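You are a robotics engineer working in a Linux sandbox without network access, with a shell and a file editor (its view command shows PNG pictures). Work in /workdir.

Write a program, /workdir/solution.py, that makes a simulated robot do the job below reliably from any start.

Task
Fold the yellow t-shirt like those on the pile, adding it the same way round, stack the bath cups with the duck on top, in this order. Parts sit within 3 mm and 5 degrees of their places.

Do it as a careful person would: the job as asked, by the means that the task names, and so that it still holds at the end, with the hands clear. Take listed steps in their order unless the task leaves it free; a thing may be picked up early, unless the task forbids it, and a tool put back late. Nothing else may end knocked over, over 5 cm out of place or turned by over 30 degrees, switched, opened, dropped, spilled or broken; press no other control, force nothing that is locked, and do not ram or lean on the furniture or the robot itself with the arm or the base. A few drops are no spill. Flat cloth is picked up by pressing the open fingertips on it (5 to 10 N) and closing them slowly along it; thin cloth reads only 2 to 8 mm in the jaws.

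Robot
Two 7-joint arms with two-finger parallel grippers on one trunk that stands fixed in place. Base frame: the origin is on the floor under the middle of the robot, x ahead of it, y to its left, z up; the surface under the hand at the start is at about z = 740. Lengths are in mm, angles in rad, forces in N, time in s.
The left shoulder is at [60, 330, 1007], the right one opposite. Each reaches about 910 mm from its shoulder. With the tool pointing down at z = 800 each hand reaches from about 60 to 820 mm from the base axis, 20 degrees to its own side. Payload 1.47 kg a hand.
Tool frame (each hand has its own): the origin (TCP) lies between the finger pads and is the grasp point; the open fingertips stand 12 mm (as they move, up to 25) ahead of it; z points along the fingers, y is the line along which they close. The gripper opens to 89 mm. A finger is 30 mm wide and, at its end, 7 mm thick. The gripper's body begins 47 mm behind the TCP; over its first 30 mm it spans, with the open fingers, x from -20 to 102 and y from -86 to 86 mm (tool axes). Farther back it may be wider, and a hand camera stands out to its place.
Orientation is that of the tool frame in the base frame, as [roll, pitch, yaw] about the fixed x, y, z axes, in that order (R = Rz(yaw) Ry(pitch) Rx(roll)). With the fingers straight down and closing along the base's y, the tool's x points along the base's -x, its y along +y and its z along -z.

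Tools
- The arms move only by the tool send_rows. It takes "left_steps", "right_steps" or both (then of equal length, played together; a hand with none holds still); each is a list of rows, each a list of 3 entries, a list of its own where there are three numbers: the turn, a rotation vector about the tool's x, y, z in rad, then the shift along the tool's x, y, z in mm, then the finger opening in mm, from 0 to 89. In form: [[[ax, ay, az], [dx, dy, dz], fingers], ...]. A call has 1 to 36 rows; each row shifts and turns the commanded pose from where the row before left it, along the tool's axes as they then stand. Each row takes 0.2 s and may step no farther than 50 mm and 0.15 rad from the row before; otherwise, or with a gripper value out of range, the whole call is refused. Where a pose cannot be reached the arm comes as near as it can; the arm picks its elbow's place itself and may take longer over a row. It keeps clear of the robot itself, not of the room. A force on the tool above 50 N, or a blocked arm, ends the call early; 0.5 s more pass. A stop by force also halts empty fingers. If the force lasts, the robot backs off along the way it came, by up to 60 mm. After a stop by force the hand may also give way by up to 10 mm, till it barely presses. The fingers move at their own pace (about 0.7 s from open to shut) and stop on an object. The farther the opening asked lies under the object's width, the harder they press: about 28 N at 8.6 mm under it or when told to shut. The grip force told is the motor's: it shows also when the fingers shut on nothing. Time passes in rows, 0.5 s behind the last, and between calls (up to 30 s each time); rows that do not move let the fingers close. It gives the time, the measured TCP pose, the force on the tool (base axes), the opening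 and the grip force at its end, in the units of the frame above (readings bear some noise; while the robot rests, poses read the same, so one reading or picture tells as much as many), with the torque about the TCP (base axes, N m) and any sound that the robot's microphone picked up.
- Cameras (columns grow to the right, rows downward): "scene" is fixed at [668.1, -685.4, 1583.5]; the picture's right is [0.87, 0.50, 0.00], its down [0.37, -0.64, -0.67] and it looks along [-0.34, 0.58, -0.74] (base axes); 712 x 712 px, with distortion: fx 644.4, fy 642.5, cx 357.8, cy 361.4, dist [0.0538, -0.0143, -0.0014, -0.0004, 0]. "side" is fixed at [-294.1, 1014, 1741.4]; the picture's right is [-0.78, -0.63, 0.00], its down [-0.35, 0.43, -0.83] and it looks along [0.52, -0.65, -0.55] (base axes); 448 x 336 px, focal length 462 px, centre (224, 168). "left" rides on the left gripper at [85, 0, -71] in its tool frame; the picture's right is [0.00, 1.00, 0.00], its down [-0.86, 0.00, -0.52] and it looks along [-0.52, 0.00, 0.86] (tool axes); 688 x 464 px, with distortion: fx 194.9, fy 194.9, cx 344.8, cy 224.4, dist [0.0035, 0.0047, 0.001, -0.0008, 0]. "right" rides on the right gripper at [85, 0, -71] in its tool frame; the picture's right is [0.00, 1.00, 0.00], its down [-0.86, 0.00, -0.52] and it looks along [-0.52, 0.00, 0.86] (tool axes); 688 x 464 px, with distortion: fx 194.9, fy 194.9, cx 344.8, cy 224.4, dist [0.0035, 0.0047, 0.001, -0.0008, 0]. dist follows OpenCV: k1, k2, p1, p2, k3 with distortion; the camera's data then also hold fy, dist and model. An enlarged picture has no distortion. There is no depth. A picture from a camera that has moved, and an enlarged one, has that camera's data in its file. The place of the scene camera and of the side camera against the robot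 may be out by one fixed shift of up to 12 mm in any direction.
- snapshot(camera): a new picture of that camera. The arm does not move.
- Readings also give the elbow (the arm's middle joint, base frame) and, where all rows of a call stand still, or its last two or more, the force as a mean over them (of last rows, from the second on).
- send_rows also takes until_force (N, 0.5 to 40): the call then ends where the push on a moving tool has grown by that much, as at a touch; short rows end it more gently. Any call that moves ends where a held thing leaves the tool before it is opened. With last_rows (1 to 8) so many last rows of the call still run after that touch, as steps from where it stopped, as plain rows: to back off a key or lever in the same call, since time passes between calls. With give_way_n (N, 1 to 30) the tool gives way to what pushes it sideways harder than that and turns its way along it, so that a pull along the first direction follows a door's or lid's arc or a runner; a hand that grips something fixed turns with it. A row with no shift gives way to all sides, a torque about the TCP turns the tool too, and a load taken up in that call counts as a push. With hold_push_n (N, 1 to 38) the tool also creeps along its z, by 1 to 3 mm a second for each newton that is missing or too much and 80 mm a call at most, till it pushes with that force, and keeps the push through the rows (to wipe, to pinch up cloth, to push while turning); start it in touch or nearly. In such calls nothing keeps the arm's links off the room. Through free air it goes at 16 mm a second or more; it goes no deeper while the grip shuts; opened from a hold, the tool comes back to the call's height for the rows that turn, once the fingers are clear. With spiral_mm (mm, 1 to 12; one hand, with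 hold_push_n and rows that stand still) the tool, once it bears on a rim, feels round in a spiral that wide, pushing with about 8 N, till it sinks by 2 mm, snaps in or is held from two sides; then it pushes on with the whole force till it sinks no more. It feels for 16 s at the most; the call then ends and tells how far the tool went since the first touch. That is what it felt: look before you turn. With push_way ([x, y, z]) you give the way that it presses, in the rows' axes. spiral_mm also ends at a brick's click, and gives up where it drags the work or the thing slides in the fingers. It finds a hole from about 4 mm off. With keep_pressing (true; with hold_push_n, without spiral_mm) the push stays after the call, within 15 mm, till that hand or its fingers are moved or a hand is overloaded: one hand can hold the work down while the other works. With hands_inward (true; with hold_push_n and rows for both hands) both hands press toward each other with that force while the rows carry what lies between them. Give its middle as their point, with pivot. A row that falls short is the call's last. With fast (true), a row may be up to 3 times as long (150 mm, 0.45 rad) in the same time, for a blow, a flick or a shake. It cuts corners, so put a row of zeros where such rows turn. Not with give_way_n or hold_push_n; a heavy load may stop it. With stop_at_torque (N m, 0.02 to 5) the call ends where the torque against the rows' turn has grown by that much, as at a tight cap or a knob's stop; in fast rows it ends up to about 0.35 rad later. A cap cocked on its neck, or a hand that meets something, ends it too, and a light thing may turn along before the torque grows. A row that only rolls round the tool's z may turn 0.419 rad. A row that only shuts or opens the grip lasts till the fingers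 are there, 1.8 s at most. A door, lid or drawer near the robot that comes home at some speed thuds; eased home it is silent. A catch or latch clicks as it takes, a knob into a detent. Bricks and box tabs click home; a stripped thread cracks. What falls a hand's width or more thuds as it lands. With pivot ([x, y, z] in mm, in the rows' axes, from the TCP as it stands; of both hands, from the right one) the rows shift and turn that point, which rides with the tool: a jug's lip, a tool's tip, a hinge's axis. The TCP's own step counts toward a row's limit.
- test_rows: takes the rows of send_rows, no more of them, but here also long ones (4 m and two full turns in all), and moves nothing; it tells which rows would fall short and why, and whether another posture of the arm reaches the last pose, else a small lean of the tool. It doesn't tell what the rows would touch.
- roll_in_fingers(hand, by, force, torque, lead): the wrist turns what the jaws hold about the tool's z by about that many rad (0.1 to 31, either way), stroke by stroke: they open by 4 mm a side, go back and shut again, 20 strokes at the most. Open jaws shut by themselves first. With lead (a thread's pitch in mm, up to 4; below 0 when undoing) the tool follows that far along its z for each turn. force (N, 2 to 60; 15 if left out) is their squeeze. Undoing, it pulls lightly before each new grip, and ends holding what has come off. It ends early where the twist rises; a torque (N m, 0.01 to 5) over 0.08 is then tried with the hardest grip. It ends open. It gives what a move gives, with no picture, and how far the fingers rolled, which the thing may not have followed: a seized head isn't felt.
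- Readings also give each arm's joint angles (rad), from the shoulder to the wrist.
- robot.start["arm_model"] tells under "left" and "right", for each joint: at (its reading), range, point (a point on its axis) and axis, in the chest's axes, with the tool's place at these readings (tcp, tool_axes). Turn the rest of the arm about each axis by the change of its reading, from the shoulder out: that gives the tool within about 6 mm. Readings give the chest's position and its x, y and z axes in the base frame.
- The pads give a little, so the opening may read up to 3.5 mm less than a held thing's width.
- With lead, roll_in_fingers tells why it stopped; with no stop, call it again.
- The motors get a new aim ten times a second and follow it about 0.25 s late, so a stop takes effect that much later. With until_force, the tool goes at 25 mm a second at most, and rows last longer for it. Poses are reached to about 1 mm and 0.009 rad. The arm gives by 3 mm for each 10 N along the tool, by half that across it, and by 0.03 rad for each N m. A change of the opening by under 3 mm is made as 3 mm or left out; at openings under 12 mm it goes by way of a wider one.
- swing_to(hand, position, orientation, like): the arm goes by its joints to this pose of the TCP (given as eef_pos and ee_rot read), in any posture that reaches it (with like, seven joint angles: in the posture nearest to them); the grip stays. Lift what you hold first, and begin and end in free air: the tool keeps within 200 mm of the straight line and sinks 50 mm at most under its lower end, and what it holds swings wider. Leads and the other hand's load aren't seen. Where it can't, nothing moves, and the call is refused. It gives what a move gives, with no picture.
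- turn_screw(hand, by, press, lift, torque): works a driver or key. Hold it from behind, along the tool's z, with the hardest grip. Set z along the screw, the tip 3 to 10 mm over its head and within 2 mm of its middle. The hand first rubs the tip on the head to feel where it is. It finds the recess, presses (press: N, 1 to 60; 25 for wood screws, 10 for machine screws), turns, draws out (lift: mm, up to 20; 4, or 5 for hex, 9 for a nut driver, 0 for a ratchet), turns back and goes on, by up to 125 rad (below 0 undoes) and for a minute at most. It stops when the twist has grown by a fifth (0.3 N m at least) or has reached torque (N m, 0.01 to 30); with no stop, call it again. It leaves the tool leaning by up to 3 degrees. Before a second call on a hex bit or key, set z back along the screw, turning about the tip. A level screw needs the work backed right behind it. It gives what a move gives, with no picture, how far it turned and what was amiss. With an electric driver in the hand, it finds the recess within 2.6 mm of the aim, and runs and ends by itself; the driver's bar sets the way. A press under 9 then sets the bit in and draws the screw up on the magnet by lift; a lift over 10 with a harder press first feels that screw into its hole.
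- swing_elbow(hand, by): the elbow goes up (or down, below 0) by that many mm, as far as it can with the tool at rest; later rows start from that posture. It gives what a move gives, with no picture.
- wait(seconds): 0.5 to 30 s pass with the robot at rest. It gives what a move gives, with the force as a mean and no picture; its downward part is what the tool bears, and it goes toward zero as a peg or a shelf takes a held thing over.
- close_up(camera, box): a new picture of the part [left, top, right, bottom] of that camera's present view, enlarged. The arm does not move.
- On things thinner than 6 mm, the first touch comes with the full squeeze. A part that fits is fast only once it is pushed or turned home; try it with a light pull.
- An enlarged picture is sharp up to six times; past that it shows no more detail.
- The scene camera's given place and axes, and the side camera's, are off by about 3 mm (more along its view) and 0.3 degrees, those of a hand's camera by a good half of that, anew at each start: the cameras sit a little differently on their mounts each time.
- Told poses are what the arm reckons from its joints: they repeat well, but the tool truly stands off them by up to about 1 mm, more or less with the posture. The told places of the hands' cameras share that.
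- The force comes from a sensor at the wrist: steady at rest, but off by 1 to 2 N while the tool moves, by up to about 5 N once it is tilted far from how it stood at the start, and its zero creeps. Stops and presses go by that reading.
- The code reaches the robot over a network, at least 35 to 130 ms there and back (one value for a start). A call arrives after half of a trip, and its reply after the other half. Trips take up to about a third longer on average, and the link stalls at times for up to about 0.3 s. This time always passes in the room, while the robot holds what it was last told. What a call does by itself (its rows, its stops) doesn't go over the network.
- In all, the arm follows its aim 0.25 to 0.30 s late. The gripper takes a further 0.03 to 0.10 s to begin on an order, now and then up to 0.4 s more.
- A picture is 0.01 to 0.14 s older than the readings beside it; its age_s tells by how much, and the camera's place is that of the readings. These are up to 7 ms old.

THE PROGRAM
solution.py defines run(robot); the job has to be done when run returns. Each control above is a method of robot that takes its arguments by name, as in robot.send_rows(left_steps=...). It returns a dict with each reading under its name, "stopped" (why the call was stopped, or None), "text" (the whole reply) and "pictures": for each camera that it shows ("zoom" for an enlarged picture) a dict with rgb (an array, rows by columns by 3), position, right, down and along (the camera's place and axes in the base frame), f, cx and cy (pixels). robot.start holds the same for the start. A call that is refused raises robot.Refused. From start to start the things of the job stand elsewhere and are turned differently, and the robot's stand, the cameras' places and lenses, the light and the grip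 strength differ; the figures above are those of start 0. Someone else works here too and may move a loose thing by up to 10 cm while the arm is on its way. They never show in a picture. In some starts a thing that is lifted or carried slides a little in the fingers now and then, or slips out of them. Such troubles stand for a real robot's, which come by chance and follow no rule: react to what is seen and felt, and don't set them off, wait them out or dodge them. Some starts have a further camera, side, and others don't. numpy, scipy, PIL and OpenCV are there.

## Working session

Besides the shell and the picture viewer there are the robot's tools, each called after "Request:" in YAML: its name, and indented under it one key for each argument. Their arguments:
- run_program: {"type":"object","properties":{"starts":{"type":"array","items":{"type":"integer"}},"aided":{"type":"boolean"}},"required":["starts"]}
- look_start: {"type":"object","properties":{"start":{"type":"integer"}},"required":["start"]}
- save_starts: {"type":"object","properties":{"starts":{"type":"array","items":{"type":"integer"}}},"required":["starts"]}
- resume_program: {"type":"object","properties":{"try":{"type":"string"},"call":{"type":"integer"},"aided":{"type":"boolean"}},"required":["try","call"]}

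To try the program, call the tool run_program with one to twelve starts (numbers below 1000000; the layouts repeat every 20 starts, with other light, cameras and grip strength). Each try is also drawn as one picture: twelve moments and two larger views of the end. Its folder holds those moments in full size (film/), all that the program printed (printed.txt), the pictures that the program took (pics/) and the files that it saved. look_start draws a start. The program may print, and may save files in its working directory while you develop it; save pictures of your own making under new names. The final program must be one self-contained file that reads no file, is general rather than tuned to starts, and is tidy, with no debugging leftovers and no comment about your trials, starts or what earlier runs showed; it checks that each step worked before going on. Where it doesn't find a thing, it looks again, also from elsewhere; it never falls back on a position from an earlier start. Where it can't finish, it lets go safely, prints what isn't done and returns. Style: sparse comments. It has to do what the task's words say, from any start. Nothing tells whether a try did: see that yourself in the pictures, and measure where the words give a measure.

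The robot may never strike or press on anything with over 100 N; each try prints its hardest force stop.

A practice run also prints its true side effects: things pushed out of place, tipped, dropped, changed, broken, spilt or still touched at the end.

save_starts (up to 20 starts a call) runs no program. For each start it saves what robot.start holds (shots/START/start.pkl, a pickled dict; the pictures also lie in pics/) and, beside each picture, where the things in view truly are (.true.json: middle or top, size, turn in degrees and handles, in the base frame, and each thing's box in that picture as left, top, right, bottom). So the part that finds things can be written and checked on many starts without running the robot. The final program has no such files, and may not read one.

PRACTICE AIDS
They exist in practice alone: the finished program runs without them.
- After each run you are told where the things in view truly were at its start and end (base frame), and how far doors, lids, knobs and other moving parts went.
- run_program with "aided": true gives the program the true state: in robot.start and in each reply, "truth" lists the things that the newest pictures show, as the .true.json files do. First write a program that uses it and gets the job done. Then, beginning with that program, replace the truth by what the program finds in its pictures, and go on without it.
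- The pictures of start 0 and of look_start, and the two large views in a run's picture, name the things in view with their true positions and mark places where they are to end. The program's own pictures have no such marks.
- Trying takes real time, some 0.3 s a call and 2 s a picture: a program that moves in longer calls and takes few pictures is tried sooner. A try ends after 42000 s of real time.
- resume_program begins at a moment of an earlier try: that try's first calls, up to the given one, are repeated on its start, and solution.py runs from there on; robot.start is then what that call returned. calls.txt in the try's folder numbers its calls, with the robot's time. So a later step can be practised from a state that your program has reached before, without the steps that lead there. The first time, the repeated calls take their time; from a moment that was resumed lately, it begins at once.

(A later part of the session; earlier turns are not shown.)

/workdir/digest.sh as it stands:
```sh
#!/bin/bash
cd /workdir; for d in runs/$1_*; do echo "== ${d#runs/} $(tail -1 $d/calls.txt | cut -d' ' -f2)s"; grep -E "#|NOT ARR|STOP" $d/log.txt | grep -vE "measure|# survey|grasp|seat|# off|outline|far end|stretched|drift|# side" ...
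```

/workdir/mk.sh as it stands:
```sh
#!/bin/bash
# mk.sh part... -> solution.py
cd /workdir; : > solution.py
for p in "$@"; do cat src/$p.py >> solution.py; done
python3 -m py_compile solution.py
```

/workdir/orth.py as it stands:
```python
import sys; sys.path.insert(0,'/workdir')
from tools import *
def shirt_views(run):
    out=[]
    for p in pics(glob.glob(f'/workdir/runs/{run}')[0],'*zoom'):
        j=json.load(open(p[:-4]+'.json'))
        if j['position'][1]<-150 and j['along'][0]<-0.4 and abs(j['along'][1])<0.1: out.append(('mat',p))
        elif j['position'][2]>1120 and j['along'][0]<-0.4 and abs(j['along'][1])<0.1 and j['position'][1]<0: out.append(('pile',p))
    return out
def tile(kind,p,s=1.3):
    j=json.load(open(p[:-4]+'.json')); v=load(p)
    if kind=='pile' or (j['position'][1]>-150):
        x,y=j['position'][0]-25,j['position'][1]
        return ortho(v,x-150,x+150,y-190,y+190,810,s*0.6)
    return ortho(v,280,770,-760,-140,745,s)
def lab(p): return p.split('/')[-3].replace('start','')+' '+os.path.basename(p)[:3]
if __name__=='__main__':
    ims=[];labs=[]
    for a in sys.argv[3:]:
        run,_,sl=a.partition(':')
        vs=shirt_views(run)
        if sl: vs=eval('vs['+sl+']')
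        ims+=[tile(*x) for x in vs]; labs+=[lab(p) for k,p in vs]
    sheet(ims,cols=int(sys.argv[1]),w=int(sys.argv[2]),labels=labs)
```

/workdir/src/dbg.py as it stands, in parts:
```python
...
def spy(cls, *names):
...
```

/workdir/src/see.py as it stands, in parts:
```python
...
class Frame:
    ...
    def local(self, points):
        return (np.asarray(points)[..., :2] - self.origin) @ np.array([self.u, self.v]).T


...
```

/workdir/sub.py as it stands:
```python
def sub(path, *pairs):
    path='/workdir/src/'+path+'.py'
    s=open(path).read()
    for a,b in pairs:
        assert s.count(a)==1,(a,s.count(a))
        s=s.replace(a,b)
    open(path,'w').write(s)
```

```bash
cd /workdir && python3 - <<'EOF'
from sub import sub
sub('shirt',
("""        edge = F.local(cloth.edge)
        folded = np.clip(np.percentile(edge[abs(edge[:, 1] - 80) < 30, 0], 85), 68, 88)
""",
"""        edge = F.local(cloth.edge)
        folded = np.clip(edge[abs(edge[:, 1] - 80) < 20, 0].max(), 70, 90)
"""),
("((80, 57 + folded / 2), 19)","((80, 56 + folded / 2), 19)"))
EOF
cat > src/e.py <<'EOF'


ROUNDS, MISSES = 16, 3
spy(Hands, "pinch")
spy(Spreader, "lay_out")
spy(Spreader, "drape")
EOF
cat src/dbg.py; ./mk.sh base arms see toysee dbg shirt toys main f e && python3 -c "import solution" && echo ok; df -h /workdir | tail -1
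```

```text
import time
np.set_printoptions(precision=1, suppress=True, linewidth=200)
T0 = time.time()


def log(*a):
    with open("log.txt", "a") as f:
        print(*a, file=f)


def tell(A, tag="", hands=HANDS):
    s = A.state
    out = f"[{time.time()-T0:.0f}|{s['t']:.1f}] {tag}"
    for h in hands:
        p = A.pose(h)
        out += f" {h[0].upper()}{p[:3].round().astype(int)} y{p[3]:.2f} l{np.linalg.norm(p[4:6]):.2f} o{A.opening(h):.1f} f{A.force(h)}"
    out += f" e{int(s['right_elbow'][1])}"
    if s.get("stopped"):
        text = str(s["stopped"])
        out += " touch" if "as much as was asked;" in text else " STOP " + text[:260]
    log(out)


def joints(A):
    log("   q", *[np.round(A.state[h + "_joint angles"], 2).tolist() for h in HANDS])


def shirt_truth(A):
    for t in A.state.get("truth", []):
        if t["name"].startswith("yellow"):
            return t


def tell_shirt(A):
    t = shirt_truth(A)
    if t:
        log("   shirt", np.array(t["own_corners"]).astype(int).tolist(), "neck", t["neck"], "open", t["lies_open"], "top", t["top_z"])


def note_all():
    plain = Arms.note
    def note(self, reply):
        r = plain(self, reply)
        odd = [f"{k}: {v}" for k, v in reply.items() if "short" in k or "sound" in k or "heard" in k]
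        if odd:
            log("   !", str(odd)[:300])
        return r
    Arms.note = note
    plain_move = Arms.move
    def move(self, *legs, **o):
        r = plain_move(self, *legs, **o)
        if not self.arrived and not o.get("until_force"):
            tell(self, "NOT ARRIVED")
            joints(self)
            log("     ", [l for l in r["text"].split("\n") if not l.startswith(("left_", "right_", "chest", "t:"))])
        return r
    Arms.move = move


note_all()


def short(x):
    if isinstance(x, dict):
        return {k: short(v) for k, v in x.items()}
    if isinstance(x, (list, tuple)):
        return [short(v) for v in x]
    if isinstance(x, np.ndarray):
        return [short(v) for v in x.tolist()]
    if isinstance(x, (float, np.floating)):
        return round(float(x), 2) if abs(x) < 10 else int(round(x))
    return x


def trace(*a):
    log("  #", *short(a))


def spy(cls, *names):
    for name in names:
        def wrapped(self, *a, _f=getattr(cls, name), _n=name, **k):
            try:
                return _f(self, *a, **k)
            finally:
                tell(self.arms, _n)
        setattr(cls, name, wrapped)
ok
/dev/vda        252G  2.7G   79G   4% /
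```

Request:
run_program:
  starts: [20,21,22,23,24,25,26,27,28,29,30,31]
  aided: true

```text
start 20: the program ran to its end; ended at 854 s after 430 calls; force stops 0; side effects: none; picture: runs/033_start20/film.png
truly, at the start (base frame, mm): yellow t-shirt middle [416.0, -413.0, 762.0], its own corners (two of the hem, then the upper outer ends) [[443.0, -366.0, 742.0], [473.0, -426.0, 742.0], [445.0, -461.0, 741.0], [350.0, -334.0, 741.0]], the middle of its top edge [423.0, -442.0, 770.0], 28% lying open; orange bath cup middle [378.0, 224.0, 756.0], turned 90.0 degrees; green bath cup middle [700.0, 110.0, 756.0], turned 119.0 degrees; teal bath cup middle [620.0, 116.0, 756.0], turned 79.0 degrees; blue bath cup middle [422.0, 141.0, 756.0], turned 116.0 degrees; purple bath cup middle [639.0, 215.0, 756.0], turned 89.0 degrees; toy duck middle [564.0, 225.0, 760.0], turned -34.0 degrees; red bath cup middle [500.0, 130.0, 756.0], turned 90.0 degrees; folded pink t-shirt middle [453.0, -49.0, 790.0], turned -110.0 degrees; folded cream t-shirt middle [451.0, -65.0, 770.0], turned -108.0 degrees; folded blue t-shirt middle [458.0, -60.0, 750.0], turned -111.0 degrees; red square bottle middle [485.0, 525.0, 792.0], turned -87.0 degrees; blue square bottle middle [575.0, 525.0, 792.0], turned -84.0 degrees
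truly, at the end (base frame, mm): yellow t-shirt middle [434.0, -43.0, 812.0], its own corners (two of the hem, then the upper outer ends) [[535.0, 9.0, 807.0], [465.0, -79.0, 813.0], [474.0, -23.0, 812.0], [435.0, -71.0, 816.0]], the middle of its top edge [529.0, -78.0, 802.0], 30% lying open; orange bath cup middle [501.0, 130.0, 786.0], turned 55.0 degrees; green bath cup middle [500.0, 130.0, 816.0], turned 102.0 degrees; teal bath cup middle [501.0, 130.0, 846.0], turned 49.0 degrees; blue bath cup middle [500.0, 130.0, 876.0], turned 122.0 degrees; purple bath cup middle [500.0, 130.0, 906.0], turned 49.0 degrees; toy duck middle [501.0, 130.0, 943.0], turned -140.0 degrees; red bath cup middle [500.0, 130.0, 756.0], turned 90.0 degrees; red square bottle middle [485.0, 525.0, 792.0], turned -87.0 degrees; folded pink t-shirt middle [454.0, -48.0, 790.0], turned -110.0 degrees

start 21: the program ran to its end; ended at 558 s after 282 calls; force stops 0; side effects: none; picture: runs/033_start21/film.png
truly, at the start (base frame, mm): yellow t-shirt middle [412.0, -392.0, 773.0], its own corners (two of the hem, then the upper outer ends) [[467.0, -362.0, 742.0], [420.0, -375.0, 742.0], [335.0, -342.0, 744.0], [445.0, -494.0, 741.0]], the middle of its top edge [334.0, -435.0, 750.0], 24% lying open; orange bath cup middle [372.0, 194.0, 756.0], turned 104.0 degrees; green bath cup middle [765.0, 19.0, 756.0], turned 73.0 degrees; teal bath cup middle [551.0, 220.0, 756.0], turned 121.0 degrees; blue bath cup middle [417.0, 119.0, 756.0], turned 86.0 degrees; purple bath cup middle [690.0, 151.0, 756.0], turned 95.0 degrees; toy duck middle [459.0, 225.0, 760.0], turned -58.0 degrees; red bath cup middle [500.0, 130.0, 756.0], turned 90.0 degrees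; folded pink t-shirt middle [585.0, -51.0, 790.0], turned -88.0 degrees; folded cream t-shirt middle [589.0, -56.0, 770.0], turned -87.0 degrees; folded blue t-shirt middle [594.0, -52.0, 750.0], turned -89.0 degrees
truly, at the end (base frame, mm): yellow t-shirt middle [556.0, -54.0, 812.0], its own corners (two of the hem, then the upper outer ends) [[635.0, -1.0, 805.0], [634.0, -91.0, 804.0], [572.0, -38.0, 811.0], [573.0, -84.0, 818.0]], the middle of its top edge [650.0, -56.0, 802.0], 27% lying open; orange bath cup middle [500.0, 130.0, 786.0], turned 75.0 degrees; green bath cup middle [501.0, 130.0, 816.0], turned 66.0 degrees; teal bath cup middle [500.0, 131.0, 846.0], turned 52.0 degrees; blue bath cup middle [500.0, 131.0, 876.0], turned 72.0 degrees; purple bath cup middle [500.0, 131.0, 906.0], turned 58.0 degrees; toy duck middle [500.0, 131.0, 943.0], turned -153.0 degrees; red bath cup middle [500.0, 130.0, 756.0], turned 90.0 degrees; red square bottle middle [485.0, 525.0, 792.0], turned -87.0 degrees

start 22: the program ran to its end; ended at 869 s after 430 calls; force stops 0; side effects: none; picture: runs/033_start22/film.png
truly, at the start (base frame, mm): yellow t-shirt middle [416.0, -413.0, 762.0], its own corners (two of the hem, then the upper outer ends) [[443.0, -366.0, 742.0], [473.0, -426.0, 742.0], [445.0, -461.0, 741.0], [350.0, -334.0, 741.0]], the middle of its top edge [423.0, -442.0, 770.0], 28% lying open; orange bath cup middle [366.0, 196.0, 756.0], turned 90.0 degrees; green bath cup middle [710.0, 124.0, 756.0], turned 62.0 degrees; teal bath cup middle [582.0, 116.0, 756.0], turned 69.0 degrees; blue bath cup middle [384.0, 113.0, 756.0], turned 103.0 degrees; purple bath cup middle [748.0, 238.0, 756.0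], turned 107.0 degrees; toy duck middle [571.0, 234.0, 760.0], turned -64.0 degrees; folded pink t-shirt middle [483.0, -39.0, 790.0], turned -81.0 degrees; pump spout middle [484.0, 685.0, 751.0], turned 10.0 degrees; red square bottle middle [485.0, 525.0, 792.0], turned -87.0 degrees; folded cream t-shirt middle [488.0, -41.0, 770.0], turned -80.0 degrees; pump spout middle [488.0, 603.0, 751.0], turned 25.0 degrees; pump spout middle [478.0, 768.0, 751.0], turned -15.0 degrees; blue square bottle middle [575.0, 525.0, 792.0], turned -84.0 degrees; folded blue t-shirt middle [492.0, -35.0, 750.0], turned -83.0 degrees; bottle caddy middle [590.0, 710.0, 757.0], turned -90.0 degrees
truly, at the end (base frame, mm): yellow t-shirt middle [460.0, -38.0, 812.0], its own corners (two of the hem, then the upper outer ends) [[543.0, 13.0, 807.0], [546.0, -64.0, 807.0], [465.0, -5.0, 815.0], [475.0, -75.0, 809.0]], the middle of its top edge [548.0, -19.0, 805.0], 27% lying open; orange bath cup middle [501.0, 130.0, 786.0], turned 71.0 degrees; green bath cup middle [501.0, 131.0, 816.0], turned 57.0 degrees; teal bath cup middle [500.0, 130.0, 846.0], turned -18.0 degrees; blue bath cup middle [500.0, 130.0, 876.0], turned -23.0 degrees; purple bath cup middle [501.0, 130.0, 906.0], turned 61.0 degrees; toy duck middle [501.0, 129.0, 943.0], turned -142.0 degrees; red bath cup middle [500.0, 130.0, 756.0], turned 90.0 degrees; red square bottle middle [485.0, 525.0, 792.0], turned -87.0 degrees; folded pink t-shirt middle [483.0, -39.0, 790.0], turned -81.0 degrees

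start 23: the program ran to its end; ended at 711 s after 332 calls; force stops 0; side effects: none; picture: runs/033_start23/film.png
truly, at the start (base frame, mm): yellow t-shirt middle [412.0, -392.0, 773.0], its own corners (two of the hem, then the upper outer ends) [[467.0, -362.0, 742.0], [420.0, -375.0, 742.0], [335.0, -342.0, 744.0], [445.0, -494.0, 741.0]], the middle of its top edge [334.0, -435.0, 750.0], 24% lying open; orange bath cup middle [359.0, 221.0, 756.0], turned 93.0 degrees; green bath cup middle [628.0, 88.0, 756.0], turned 115.0 degrees; teal bath cup middle [581.0, 168.0, 756.0], turned 91.0 degrees; blue bath cup middle [407.0, 0.0, 756.0], turned 62.0 degrees; purple bath cup middle [688.0, 217.0, 756.0], turned 122.0 degrees; toy duck middle [465.0, 208.0, 760.0], turned -59.0 degrees; folded pink t-shirt middle [580.0, -60.0, 790.0], turned -100.0 degrees; folded cream t-shirt middle [580.0, -75.0, 770.0], turned -99.0 degrees; folded blue t-shirt middle [586.0, -71.0, 750.0], turned -102.0 degrees; red bath cup middle [500.0, 130.0, 756.0], turned 90.0 degrees
truly, at the end (base frame, mm): yellow t-shirt middle [553.0, -55.0, 813.0], its own corners (two of the hem, then the upper outer ends) [[660.0, -27.0, 813.0], [625.0, -85.0, 808.0], [581.0, -16.0, 816.0], [563.0, -92.0, 815.0]], the middle of its top edge [640.0, -75.0, 807.0], 27% lying open; orange bath cup middle [500.0, 130.0, 786.0], turned 59.0 degrees; green bath cup middle [500.0, 131.0, 816.0], turned 15.0 degrees; teal bath cup middle [500.0, 130.0, 846.0], turned 55.0 degrees; blue bath cup middle [500.0, 130.0, 876.0], turned 152.0 degrees; purple bath cup middle [500.0, 131.0, 906.0], turned 78.0 degrees; toy duck middle [499.0, 132.0, 943.0], turned -161.0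 degrees; red bath cup middle [500.0, 130.0, 756.0], turned 90.0 degrees; red square bottle middle [485.0, 525.0, 792.0], turned -87.0 degrees

start 24: the program ran to its end; ended at 464 s after 248 calls; force stops 0; side effects: none; picture: runs/033_start24/film.png
truly, at the start (base frame, mm): yellow t-shirt middle [416.0, -413.0, 762.0], its own corners (two of the hem, then the upper outer ends) [[443.0, -366.0, 742.0], [473.0, -426.0, 742.0], [445.0, -461.0, 741.0], [350.0, -334.0, 741.0]], the middle of its top edge [423.0, -442.0, 770.0], 28% lying open; orange bath cup middle [377.0, 214.0, 756.0], turned 86.0 degrees; green bath cup middle [702.0, 131.0, 756.0], turned 101.0 degrees; teal bath cup middle [588.0, 145.0, 756.0], turned 63.0 degrees; blue bath cup middle [388.0, 123.0, 756.0], turned 73.0 degrees; purple bath cup middle [635.0, 222.0, 756.0], turned 109.0 degrees; toy duck middle [561.0, 224.0, 760.0], turned -44.0 degrees; red bath cup middle [500.0, 130.0, 756.0], turned 90.0 degrees; folded pink t-shirt middle [507.0, -43.0, 790.0], turned -103.0 degrees; folded cream t-shirt middle [506.0, -59.0, 770.0], turned -102.0 degrees; folded blue t-shirt middle [513.0, -55.0, 750.0], turned -104.0 degrees; red square bottle middle [485.0, 525.0, 792.0], turned -87.0 degrees
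truly, at the end (base frame, mm): yellow t-shirt middle [484.0, -45.0, 813.0], its own corners (two of the hem, then the upper outer ends) [[561.0, -11.0, 802.0], [521.0, -103.0, 802.0], [514.0, -14.0, 815.0], [486.0, -78.0, 817.0]], the middle of its top edge [584.0, -62.0, 802.0], 29% lying open; orange bath cup middle [500.0, 130.0, 786.0], turned 61.0 degrees; green bath cup middle [500.0, 130.0, 816.0], turned 66.0 degrees; teal bath cup middle [500.0, 130.0, 846.0], turned 44.0 degrees; blue bath cup middle [500.0, 131.0, 876.0], turned 101.0 degrees; purple bath cup middle [499.0, 131.0, 906.0], turned 67.0 degrees; toy duck middle [500.0, 129.0, 943.0], turned -141.0 degrees; red bath cup middle [500.0, 130.0, 756.0], turned 90.0 degrees; red square bottle middle [485.0, 525.0, 792.0], turned -87.0 degrees; folded pink t-shirt middle [507.0, -43.0, 790.0], turned -103.0 degrees

start 25: the program ran to its end; ended at 458 s after 241 calls; force stops 0; side effects: none; picture: runs/033_start25/film.png
truly, at the start (base frame, mm): yellow t-shirt middle [424.0, -397.0, 762.0], its own corners (two of the hem, then the upper outer ends) [[397.0, -444.0, 742.0], [367.0, -384.0, 742.0], [395.0, -349.0, 741.0], [491.0, -475.0, 741.0]], the middle of its top edge [417.0, -368.0, 770.0], 28% lying open; orange bath cup middle [377.0, 227.0, 756.0], turned 95.0 degrees; green bath cup middle [631.0, 156.0, 756.0], turned 115.0 degrees; teal bath cup middle [535.0, 222.0, 756.0], turned 95.0 degrees; blue bath cup middle [409.0, 121.0, 756.0], turned 70.0 degrees; purple bath cup middle [738.0, 130.0, 756.0], turned 113.0 degrees; toy duck middle [464.0, 231.0, 760.0], turned -61.0 degrees; red bath cup middle [500.0, 130.0, 756.0], turned 90.0 degrees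; folded pink t-shirt middle [608.0, -113.0, 790.0], turned -109.0 degrees; folded cream t-shirt middle [607.0, -129.0, 770.0], turned -108.0 degrees; folded blue t-shirt middle [614.0, -125.0, 750.0], turned -110.0 degrees
truly, at the end (base frame, mm): yellow t-shirt middle [585.0, -107.0, 811.0], its own corners (two of the hem, then the upper outer ends) [[695.0, -70.0, 806.0], [639.0, -188.0, 803.0], [607.0, -76.0, 813.0], [575.0, -134.0, 811.0]], the middle of its top edge [670.0, -134.0, 805.0], 29% lying open; orange bath cup middle [500.0, 130.0, 786.0], turned 60.0 degrees; green bath cup middle [500.0, 130.0, 816.0], turned 80.0 degrees; teal bath cup middle [501.0, 131.0, 846.0], turned 19.0 degrees; blue bath cup middle [500.0, 130.0, 876.0], turned 56.0 degrees; purple bath cup middle [500.0, 130.0, 906.0], turned 76.0 degrees; toy duck middle [500.0, 131.0, 943.0], turned -150.0 degrees; red bath cup middle [500.0, 130.0, 756.0], turned 90.0 degrees; red square bottle middle [485.0, 525.0, 792.0], turned -87.0 degrees

start 26: the program ran to its end; ended at 603 s after 306 calls; force stops 0; side effects: none; picture: runs/033_start26/film.png
truly, at the start (base frame, mm): yellow t-shirt middle [424.0, -397.0, 762.0], its own corners (two of the hem, then the upper outer ends) [[397.0, -444.0, 742.0], [367.0, -384.0, 742.0], [395.0, -349.0, 741.0], [491.0, -475.0, 741.0]], the middle of its top edge [417.0, -368.0, 770.0], 28% lying open; orange bath cup middle [362.0, 220.0, 756.0], turned 88.0 degrees; green bath cup middle [649.0, 159.0, 756.0], turned 100.0 degrees; teal bath cup middle [578.0, 204.0, 756.0], turned 92.0 degrees; blue bath cup middle [401.0, 141.0, 756.0], turned 75.0 degrees; purple bath cup middle [756.0, 105.0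, 756.0], turned 80.0 degrees; toy duck middle [441.0, 224.0, 760.0], turned -63.0 degrees; red bath cup middle [500.0, 130.0, 756.0], turned 90.0 degrees; folded pink t-shirt middle [468.0, -34.0, 790.0], turned -72.0 degrees; folded cream t-shirt middle [472.0, -36.0, 770.0], turned -71.0 degrees; folded blue t-shirt middle [476.0, -28.0, 750.0], turned -74.0 degrees; red square bottle middle [485.0, 525.0, 792.0], turned -87.0 degrees
truly, at the end (base frame, mm): yellow t-shirt middle [458.0, -43.0, 812.0], its own corners (two of the hem, then the upper outer ends) [[522.0, 34.0, 808.0], [539.0, -74.0, 804.0], [470.0, 10.0, 820.0], [455.0, -78.0, 813.0]], the middle of its top edge [557.0, -27.0, 802.0], 29% lying open; orange bath cup middle [501.0, 130.0, 786.0], turned 55.0 degrees; green bath cup middle [500.0, 130.0, 816.0], turned 64.0 degrees; teal bath cup middle [500.0, 131.0, 846.0], turned 14.0 degrees; blue bath cup middle [500.0, 131.0, 876.0], turned -165.0 degrees; purple bath cup middle [500.0, 131.0, 906.0], turned 46.0 degrees; toy duck middle [501.0, 130.0, 943.0], turned -143.0 degrees; red bath cup middle [500.0, 130.0, 756.0], turned 90.0 degrees; red square bottle middle [485.0, 525.0, 792.0], turned -87.0 degrees; folded pink t-shirt middle [468.0, -34.0, 790.0], turned -72.0 degrees; folded cream t-shirt middle [472.0, -36.0, 770.0], turned -71.0 degrees

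start 27: the program ran to its end; ended at 1208 s after 577 calls; force stops 0; side effects: none; picture: runs/033_start27/film.png
truly, at the start (base frame, mm): yellow t-shirt middle [416.0, -413.0, 762.0], its own corners (two of the hem, then the upper outer ends) [[443.0, -366.0, 742.0], [473.0, -426.0, 742.0], [445.0, -461.0, 741.0], [350.0, -334.0, 741.0]], the middle of its top edge [423.0, -442.0, 770.0], 28% lying open; orange bath cup middle [362.0, 230.0, 756.0], turned 77.0 degrees; green bath cup middle [700.0, 58.0, 756.0], turned 116.0 degrees; teal bath cup middle [660.0, 145.0, 756.0], turned 56.0 degrees; blue bath cup middle [400.0, 130.0, 756.0], turned 122.0 degrees; purple bath cup middle [762.0, 142.0, 756.0], turned 81.0 degrees; toy duck middle [507.0, 231.0, 760.0], turned -73.0 degrees; red bath cup middle [500.0, 130.0, 756.0], turned 90.0 degrees; folded pink t-shirt middle [507.0, -108.0, 790.0], turned -98.0 degrees; folded cream t-shirt middle [508.0, -121.0, 770.0], turned -97.0 degrees; folded blue t-shirt middle [514.0, -117.0, 750.0], turned -100.0 degrees
truly, at the end (base frame, mm): yellow t-shirt middle [492.0, -105.0, 812.0], its own corners (two of the hem, then the upper outer ends) [[575.0, -63.0, 802.0], [553.0, -150.0, 802.0], [527.0, -81.0, 818.0], [489.0, -127.0, 808.0]], the middle of its top edge [591.0, -113.0, 802.0], 29% lying open; orange bath cup middle [500.0, 131.0, 786.0], turned 43.0 degrees; green bath cup middle [500.0, 130.0, 816.0], turned 86.0 degrees; teal bath cup middle [501.0, 130.0, 846.0], turned 35.0 degrees; blue bath cup middle [501.0, 131.0, 876.0], turned 114.0 degrees; purple bath cup middle [501.0, 131.0, 906.0], turned 44.0 degrees; toy duck middle [500.0, 131.0, 943.0],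 turned -142.0 degrees; red bath cup middle [500.0, 130.0, 756.0], turned 90.0 degrees; red square bottle middle [485.0, 525.0, 792.0], turned -87.0 degrees

start 28: the program ran to its end; ended at 511 s after 269 calls; force stops 0; side effects: none; picture: runs/033_start28/film.png
truly, at the start (base frame, mm): yellow t-shirt middle [428.0, -418.0, 773.0], its own corners (two of the hem, then the upper outer ends) [[373.0, -448.0, 742.0], [420.0, -435.0, 742.0], [505.0, -468.0, 744.0], [395.0, -316.0, 741.0]], the middle of its top edge [506.0, -375.0, 750.0], 24% lying open; orange bath cup middle [371.0, 202.0, 756.0], turned 109.0 degrees; green bath cup middle [692.0, 128.0, 756.0], turned 59.0 degrees; teal bath cup middle [538.0, 202.0, 756.0], turned 91.0 degrees; blue bath cup middle [355.0, 70.0, 756.0], turned 123.0 degrees; purple bath cup middle [603.0, 135.0, 756.0], turned 67.0 degrees; toy duck middle [457.0, 217.0, 760.0], turned -61.0 degrees; red bath cup middle [500.0, 130.0, 756.0], turned 90.0 degrees; folded pink t-shirt middle [562.0, -34.0, 790.0], turned -74.0 degrees; folded cream t-shirt middle [567.0, -36.0, 770.0], turned -73.0 degrees; folded blue t-shirt middle [571.0, -29.0, 750.0], turned -75.0 degrees; red square bottle middle [485.0, 525.0, 792.0], turned -87.0 degrees
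truly, at the end (base frame, mm): yellow t-shirt middle [545.0, -34.0, 814.0], its own corners (two of the hem, then the upper outer ends) [[610.0, 26.0, 807.0], [616.0, -49.0, 803.0], [561.0, 8.0, 823.0], [557.0, -37.0, 814.0]], the middle of its top edge [634.0, 3.0, 802.0], 28% lying open; orange bath cup middle [501.0, 130.0, 786.0], turned 78.0 degrees; green bath cup middle [500.0, 130.0, 816.0], turned 17.0 degrees; teal bath cup middle [501.0, 130.0, 846.0], turned 11.0 degrees; blue bath cup middle [501.0, 131.0, 876.0], turned 127.0 degrees; purple bath cup middle [501.0, 130.0, 906.0], turned -53.0 degrees; toy duck middle [501.0, 129.0, 943.0], turned -144.0 degrees; red bath cup middle [500.0, 130.0, 756.0], turned 90.0 degrees; red square bottle middle [485.0, 525.0, 792.0], turned -87.0 degrees

start 29: the program ran to its end; ended at 1613 s after 780 calls; force stops 0; side effects: none; picture: runs/033_start29/film.png
truly, at the start (base frame, mm): yellow t-shirt middle [416.0, -413.0, 762.0], its own corners (two of the hem, then the upper outer ends) [[443.0, -366.0, 742.0], [473.0, -426.0, 742.0], [445.0, -461.0, 741.0], [350.0, -334.0, 741.0]], the middle of its top edge [423.0, -442.0, 770.0], 28% lying open; orange bath cup middle [349.0, 219.0, 756.0], turned 92.0 degrees; green bath cup middle [698.0, 21.0, 756.0], turned 122.0 degrees; teal bath cup middle [568.0, 223.0, 756.0], turned 120.0 degrees; blue bath cup middle [364.0, 123.0, 756.0], turned 114.0 degrees; purple bath cup middle [716.0, 99.0, 756.0], turned 71.0 degrees; toy duck middle [441.0, 214.0, 760.0], turned -52.0 degrees; folded pink t-shirt middle [511.0, -57.0, 790.0], turned -84.0 degrees; folded cream t-shirt middle [515.0, -60.0, 770.0], turned -82.0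 degrees; red bath cup middle [500.0, 130.0, 756.0], turned 90.0 degrees; folded blue t-shirt middle [520.0, -55.0, 750.0], turned -85.0 degrees
truly, at the end (base frame, mm): yellow t-shirt middle [493.0, -65.0, 813.0], its own corners (two of the hem, then the upper outer ends) [[572.0, -13.0, 802.0], [528.0, -98.0, 807.0], [530.0, -36.0, 812.0], [497.0, -92.0, 808.0]], the middle of its top edge [597.0, -72.0, 802.0], 31% lying open; orange bath cup middle [500.0, 131.0, 786.0], turned 60.0 degrees; green bath cup middle [500.0, 131.0, 816.0], turned 52.0 degrees; teal bath cup middle [501.0, 130.0, 846.0], turned 74.0 degrees; blue bath cup middle [501.0, 130.0, 876.0], turned 82.0 degrees; purple bath cup middle [500.0, 130.0, 906.0], turned 37.0 degrees; toy duck middle [500.0, 130.0, 943.0], turned -138.0 degrees; red bath cup middle [500.0, 130.0, 756.0], turned 90.0 degrees; red square bottle middle [485.0, 525.0, 792.0], turned -87.0 degrees

start 30: the program ran to its end; ended at 971 s after 470 calls; force stops 0; side effects: none; picture: runs/033_start30/film.png
truly, at the start (base frame, mm): yellow t-shirt middle [416.0, -413.0, 762.0], its own corners (two of the hem, then the upper outer ends) [[443.0, -366.0, 742.0], [473.0, -426.0, 742.0], [445.0, -461.0, 741.0], [350.0, -334.0, 741.0]], the middle of its top edge [423.0, -442.0, 770.0], 28% lying open; orange bath cup middle [351.0, 214.0, 756.0], turned 96.0 degrees; green bath cup middle [759.0, 122.0, 756.0], turned 88.0 degrees; teal bath cup middle [625.0, 151.0, 756.0], turned 63.0 degrees; blue bath cup middle [391.0, 25.0, 756.0], turned 72.0 degrees; purple bath cup middle [611.0, 245.0, 756.0], turned 89.0 degrees; toy duck middle [506.0, 208.0, 760.0], turned -74.0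 degrees; pump spout middle [484.0, 685.0, 751.0], turned 10.0 degrees; pump spout middle [488.0, 603.0, 751.0], turned 25.0 degrees; red square bottle middle [485.0, 525.0, 792.0], turned -87.0 degrees; pump spout middle [478.0, 768.0, 751.0], turned -15.0 degrees; bottle caddy middle [590.0, 710.0, 757.0], turned -90.0 degrees; blue square bottle middle [575.0, 525.0, 792.0], turned -84.0 degrees; screw collar middle [474.0, 848.0, 748.0], turned 90.0 degrees; cream square bottle middle [665.0, 525.0, 792.0], turned -99.0 degrees; folded pink t-shirt middle [622.0, -58.0, 790.0], turned -129.0 degrees
truly, at the end (base frame, mm): yellow t-shirt middle [602.0, -47.0, 810.0], its own corners (two of the hem, then the upper outer ends) [[706.0, -65.0, 812.0], [601.0, -160.0, 799.0], [642.0, -24.0, 814.0], [592.0, -66.0, 805.0]], the middle of its top edge [679.0, -96.0, 809.0], 31% lying open; orange bath cup middle [500.0, 131.0, 786.0], turned 65.0 degrees; green bath cup middle [500.0, 131.0, 816.0], turned 50.0 degrees; teal bath cup middle [500.0, 130.0, 846.0], turned 63.0 degrees; blue bath cup middle [500.0, 131.0, 876.0], turned 64.0 degrees; purple bath cup middle [500.0, 130.0, 906.0], turned 45.0 degrees; toy duck middle [500.0, 130.0, 943.0], turned 40.0 degrees; red bath cup middle [500.0, 130.0, 756.0], turned 90.0 degrees; red square bottle middle [485.0, 525.0, 792.0], turned -87.0 degrees

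start 31: the program ran to its end; ended at 468 s after 234 calls; force stops 0; side effects: none; picture: runs/033_start31/film.png
truly, at the start (base frame, mm): yellow t-shirt middle [412.0, -392.0, 773.0], its own corners (two of the hem, then the upper outer ends) [[467.0, -362.0, 742.0], [420.0, -375.0, 742.0], [335.0, -342.0, 744.0], [445.0, -494.0, 741.0]], the middle of its top edge [334.0, -435.0, 750.0], 24% lying open; orange bath cup middle [364.0, 208.0, 756.0], turned 72.0 degrees; green bath cup middle [740.0, 58.0, 756.0], turned 74.0 degrees; teal bath cup middle [661.0, 102.0, 756.0], turned 116.0 degrees; blue bath cup middle [361.0, 62.0, 756.0], turned 74.0 degrees; purple bath cup middle [684.0, 219.0, 756.0], turned 127.0 degrees; toy duck middle [483.0, 220.0, 760.0], turned -49.0 degrees; folded pink t-shirt middle [629.0, -114.0, 790.0], turned -54.0 degrees; red bath cup middle [500.0, 130.0, 756.0], turned 90.0 degrees; folded cream t-shirt middle [633.0, -121.0, 770.0], turned -53.0 degrees; folded blue t-shirt middle [634.0, -113.0, 750.0], turned -56.0 degrees; hand towel middle [932.0, -105.0, 965.0], its own corners [[937.0, -246.0, 828.0], [944.0, 35.0, 835.0], [924.0, 27.0, 853.0], [924.0, -244.0, 859.0]], 8% lying open; green flannel middle [892.0, -464.0, 762.0], its own corners [[977.0, -437.0, 744.0], [895.0, -491.0, 743.0], [961.0, -499.0, 761.0], [804.0, -338.0, 745.0]], 23% lying open; red square bottle middle [485.0, 525.0, 792.0], turned -87.0 degrees
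truly, at the end (base frame, mm): yellow t-shirt middle [608.0, -133.0, 813.0], its own corners (two of the hem, then the upper outer ends) [[607.0, -78.0, 803.0], [678.0, -126.0, 802.0], [612.0, -92.0, 818.0], [639.0, -158.0, 816.0]], the middle of its top edge [700.0, -79.0, 802.0], 29% lying open; orange bath cup middle [501.0, 130.0, 786.0], turned 42.0 degrees; green bath cup middle [501.0, 131.0, 816.0], turned 29.0 degrees; teal bath cup middle [500.0, 130.0, 846.0], turned 99.0 degrees; blue bath cup middle [500.0, 131.0, 876.0], turned 65.0 degrees; purple bath cup middle [500.0, 131.0, 906.0], turned 85.0 degrees; toy duck middle [500.0, 131.0, 943.0], turned 35.0 degrees; red bath cup middle [500.0, 130.0, 756.0], turned 90.0 degrees; red square bottle middle [485.0, 525.0, 792.0], turned -87.0 degrees
```

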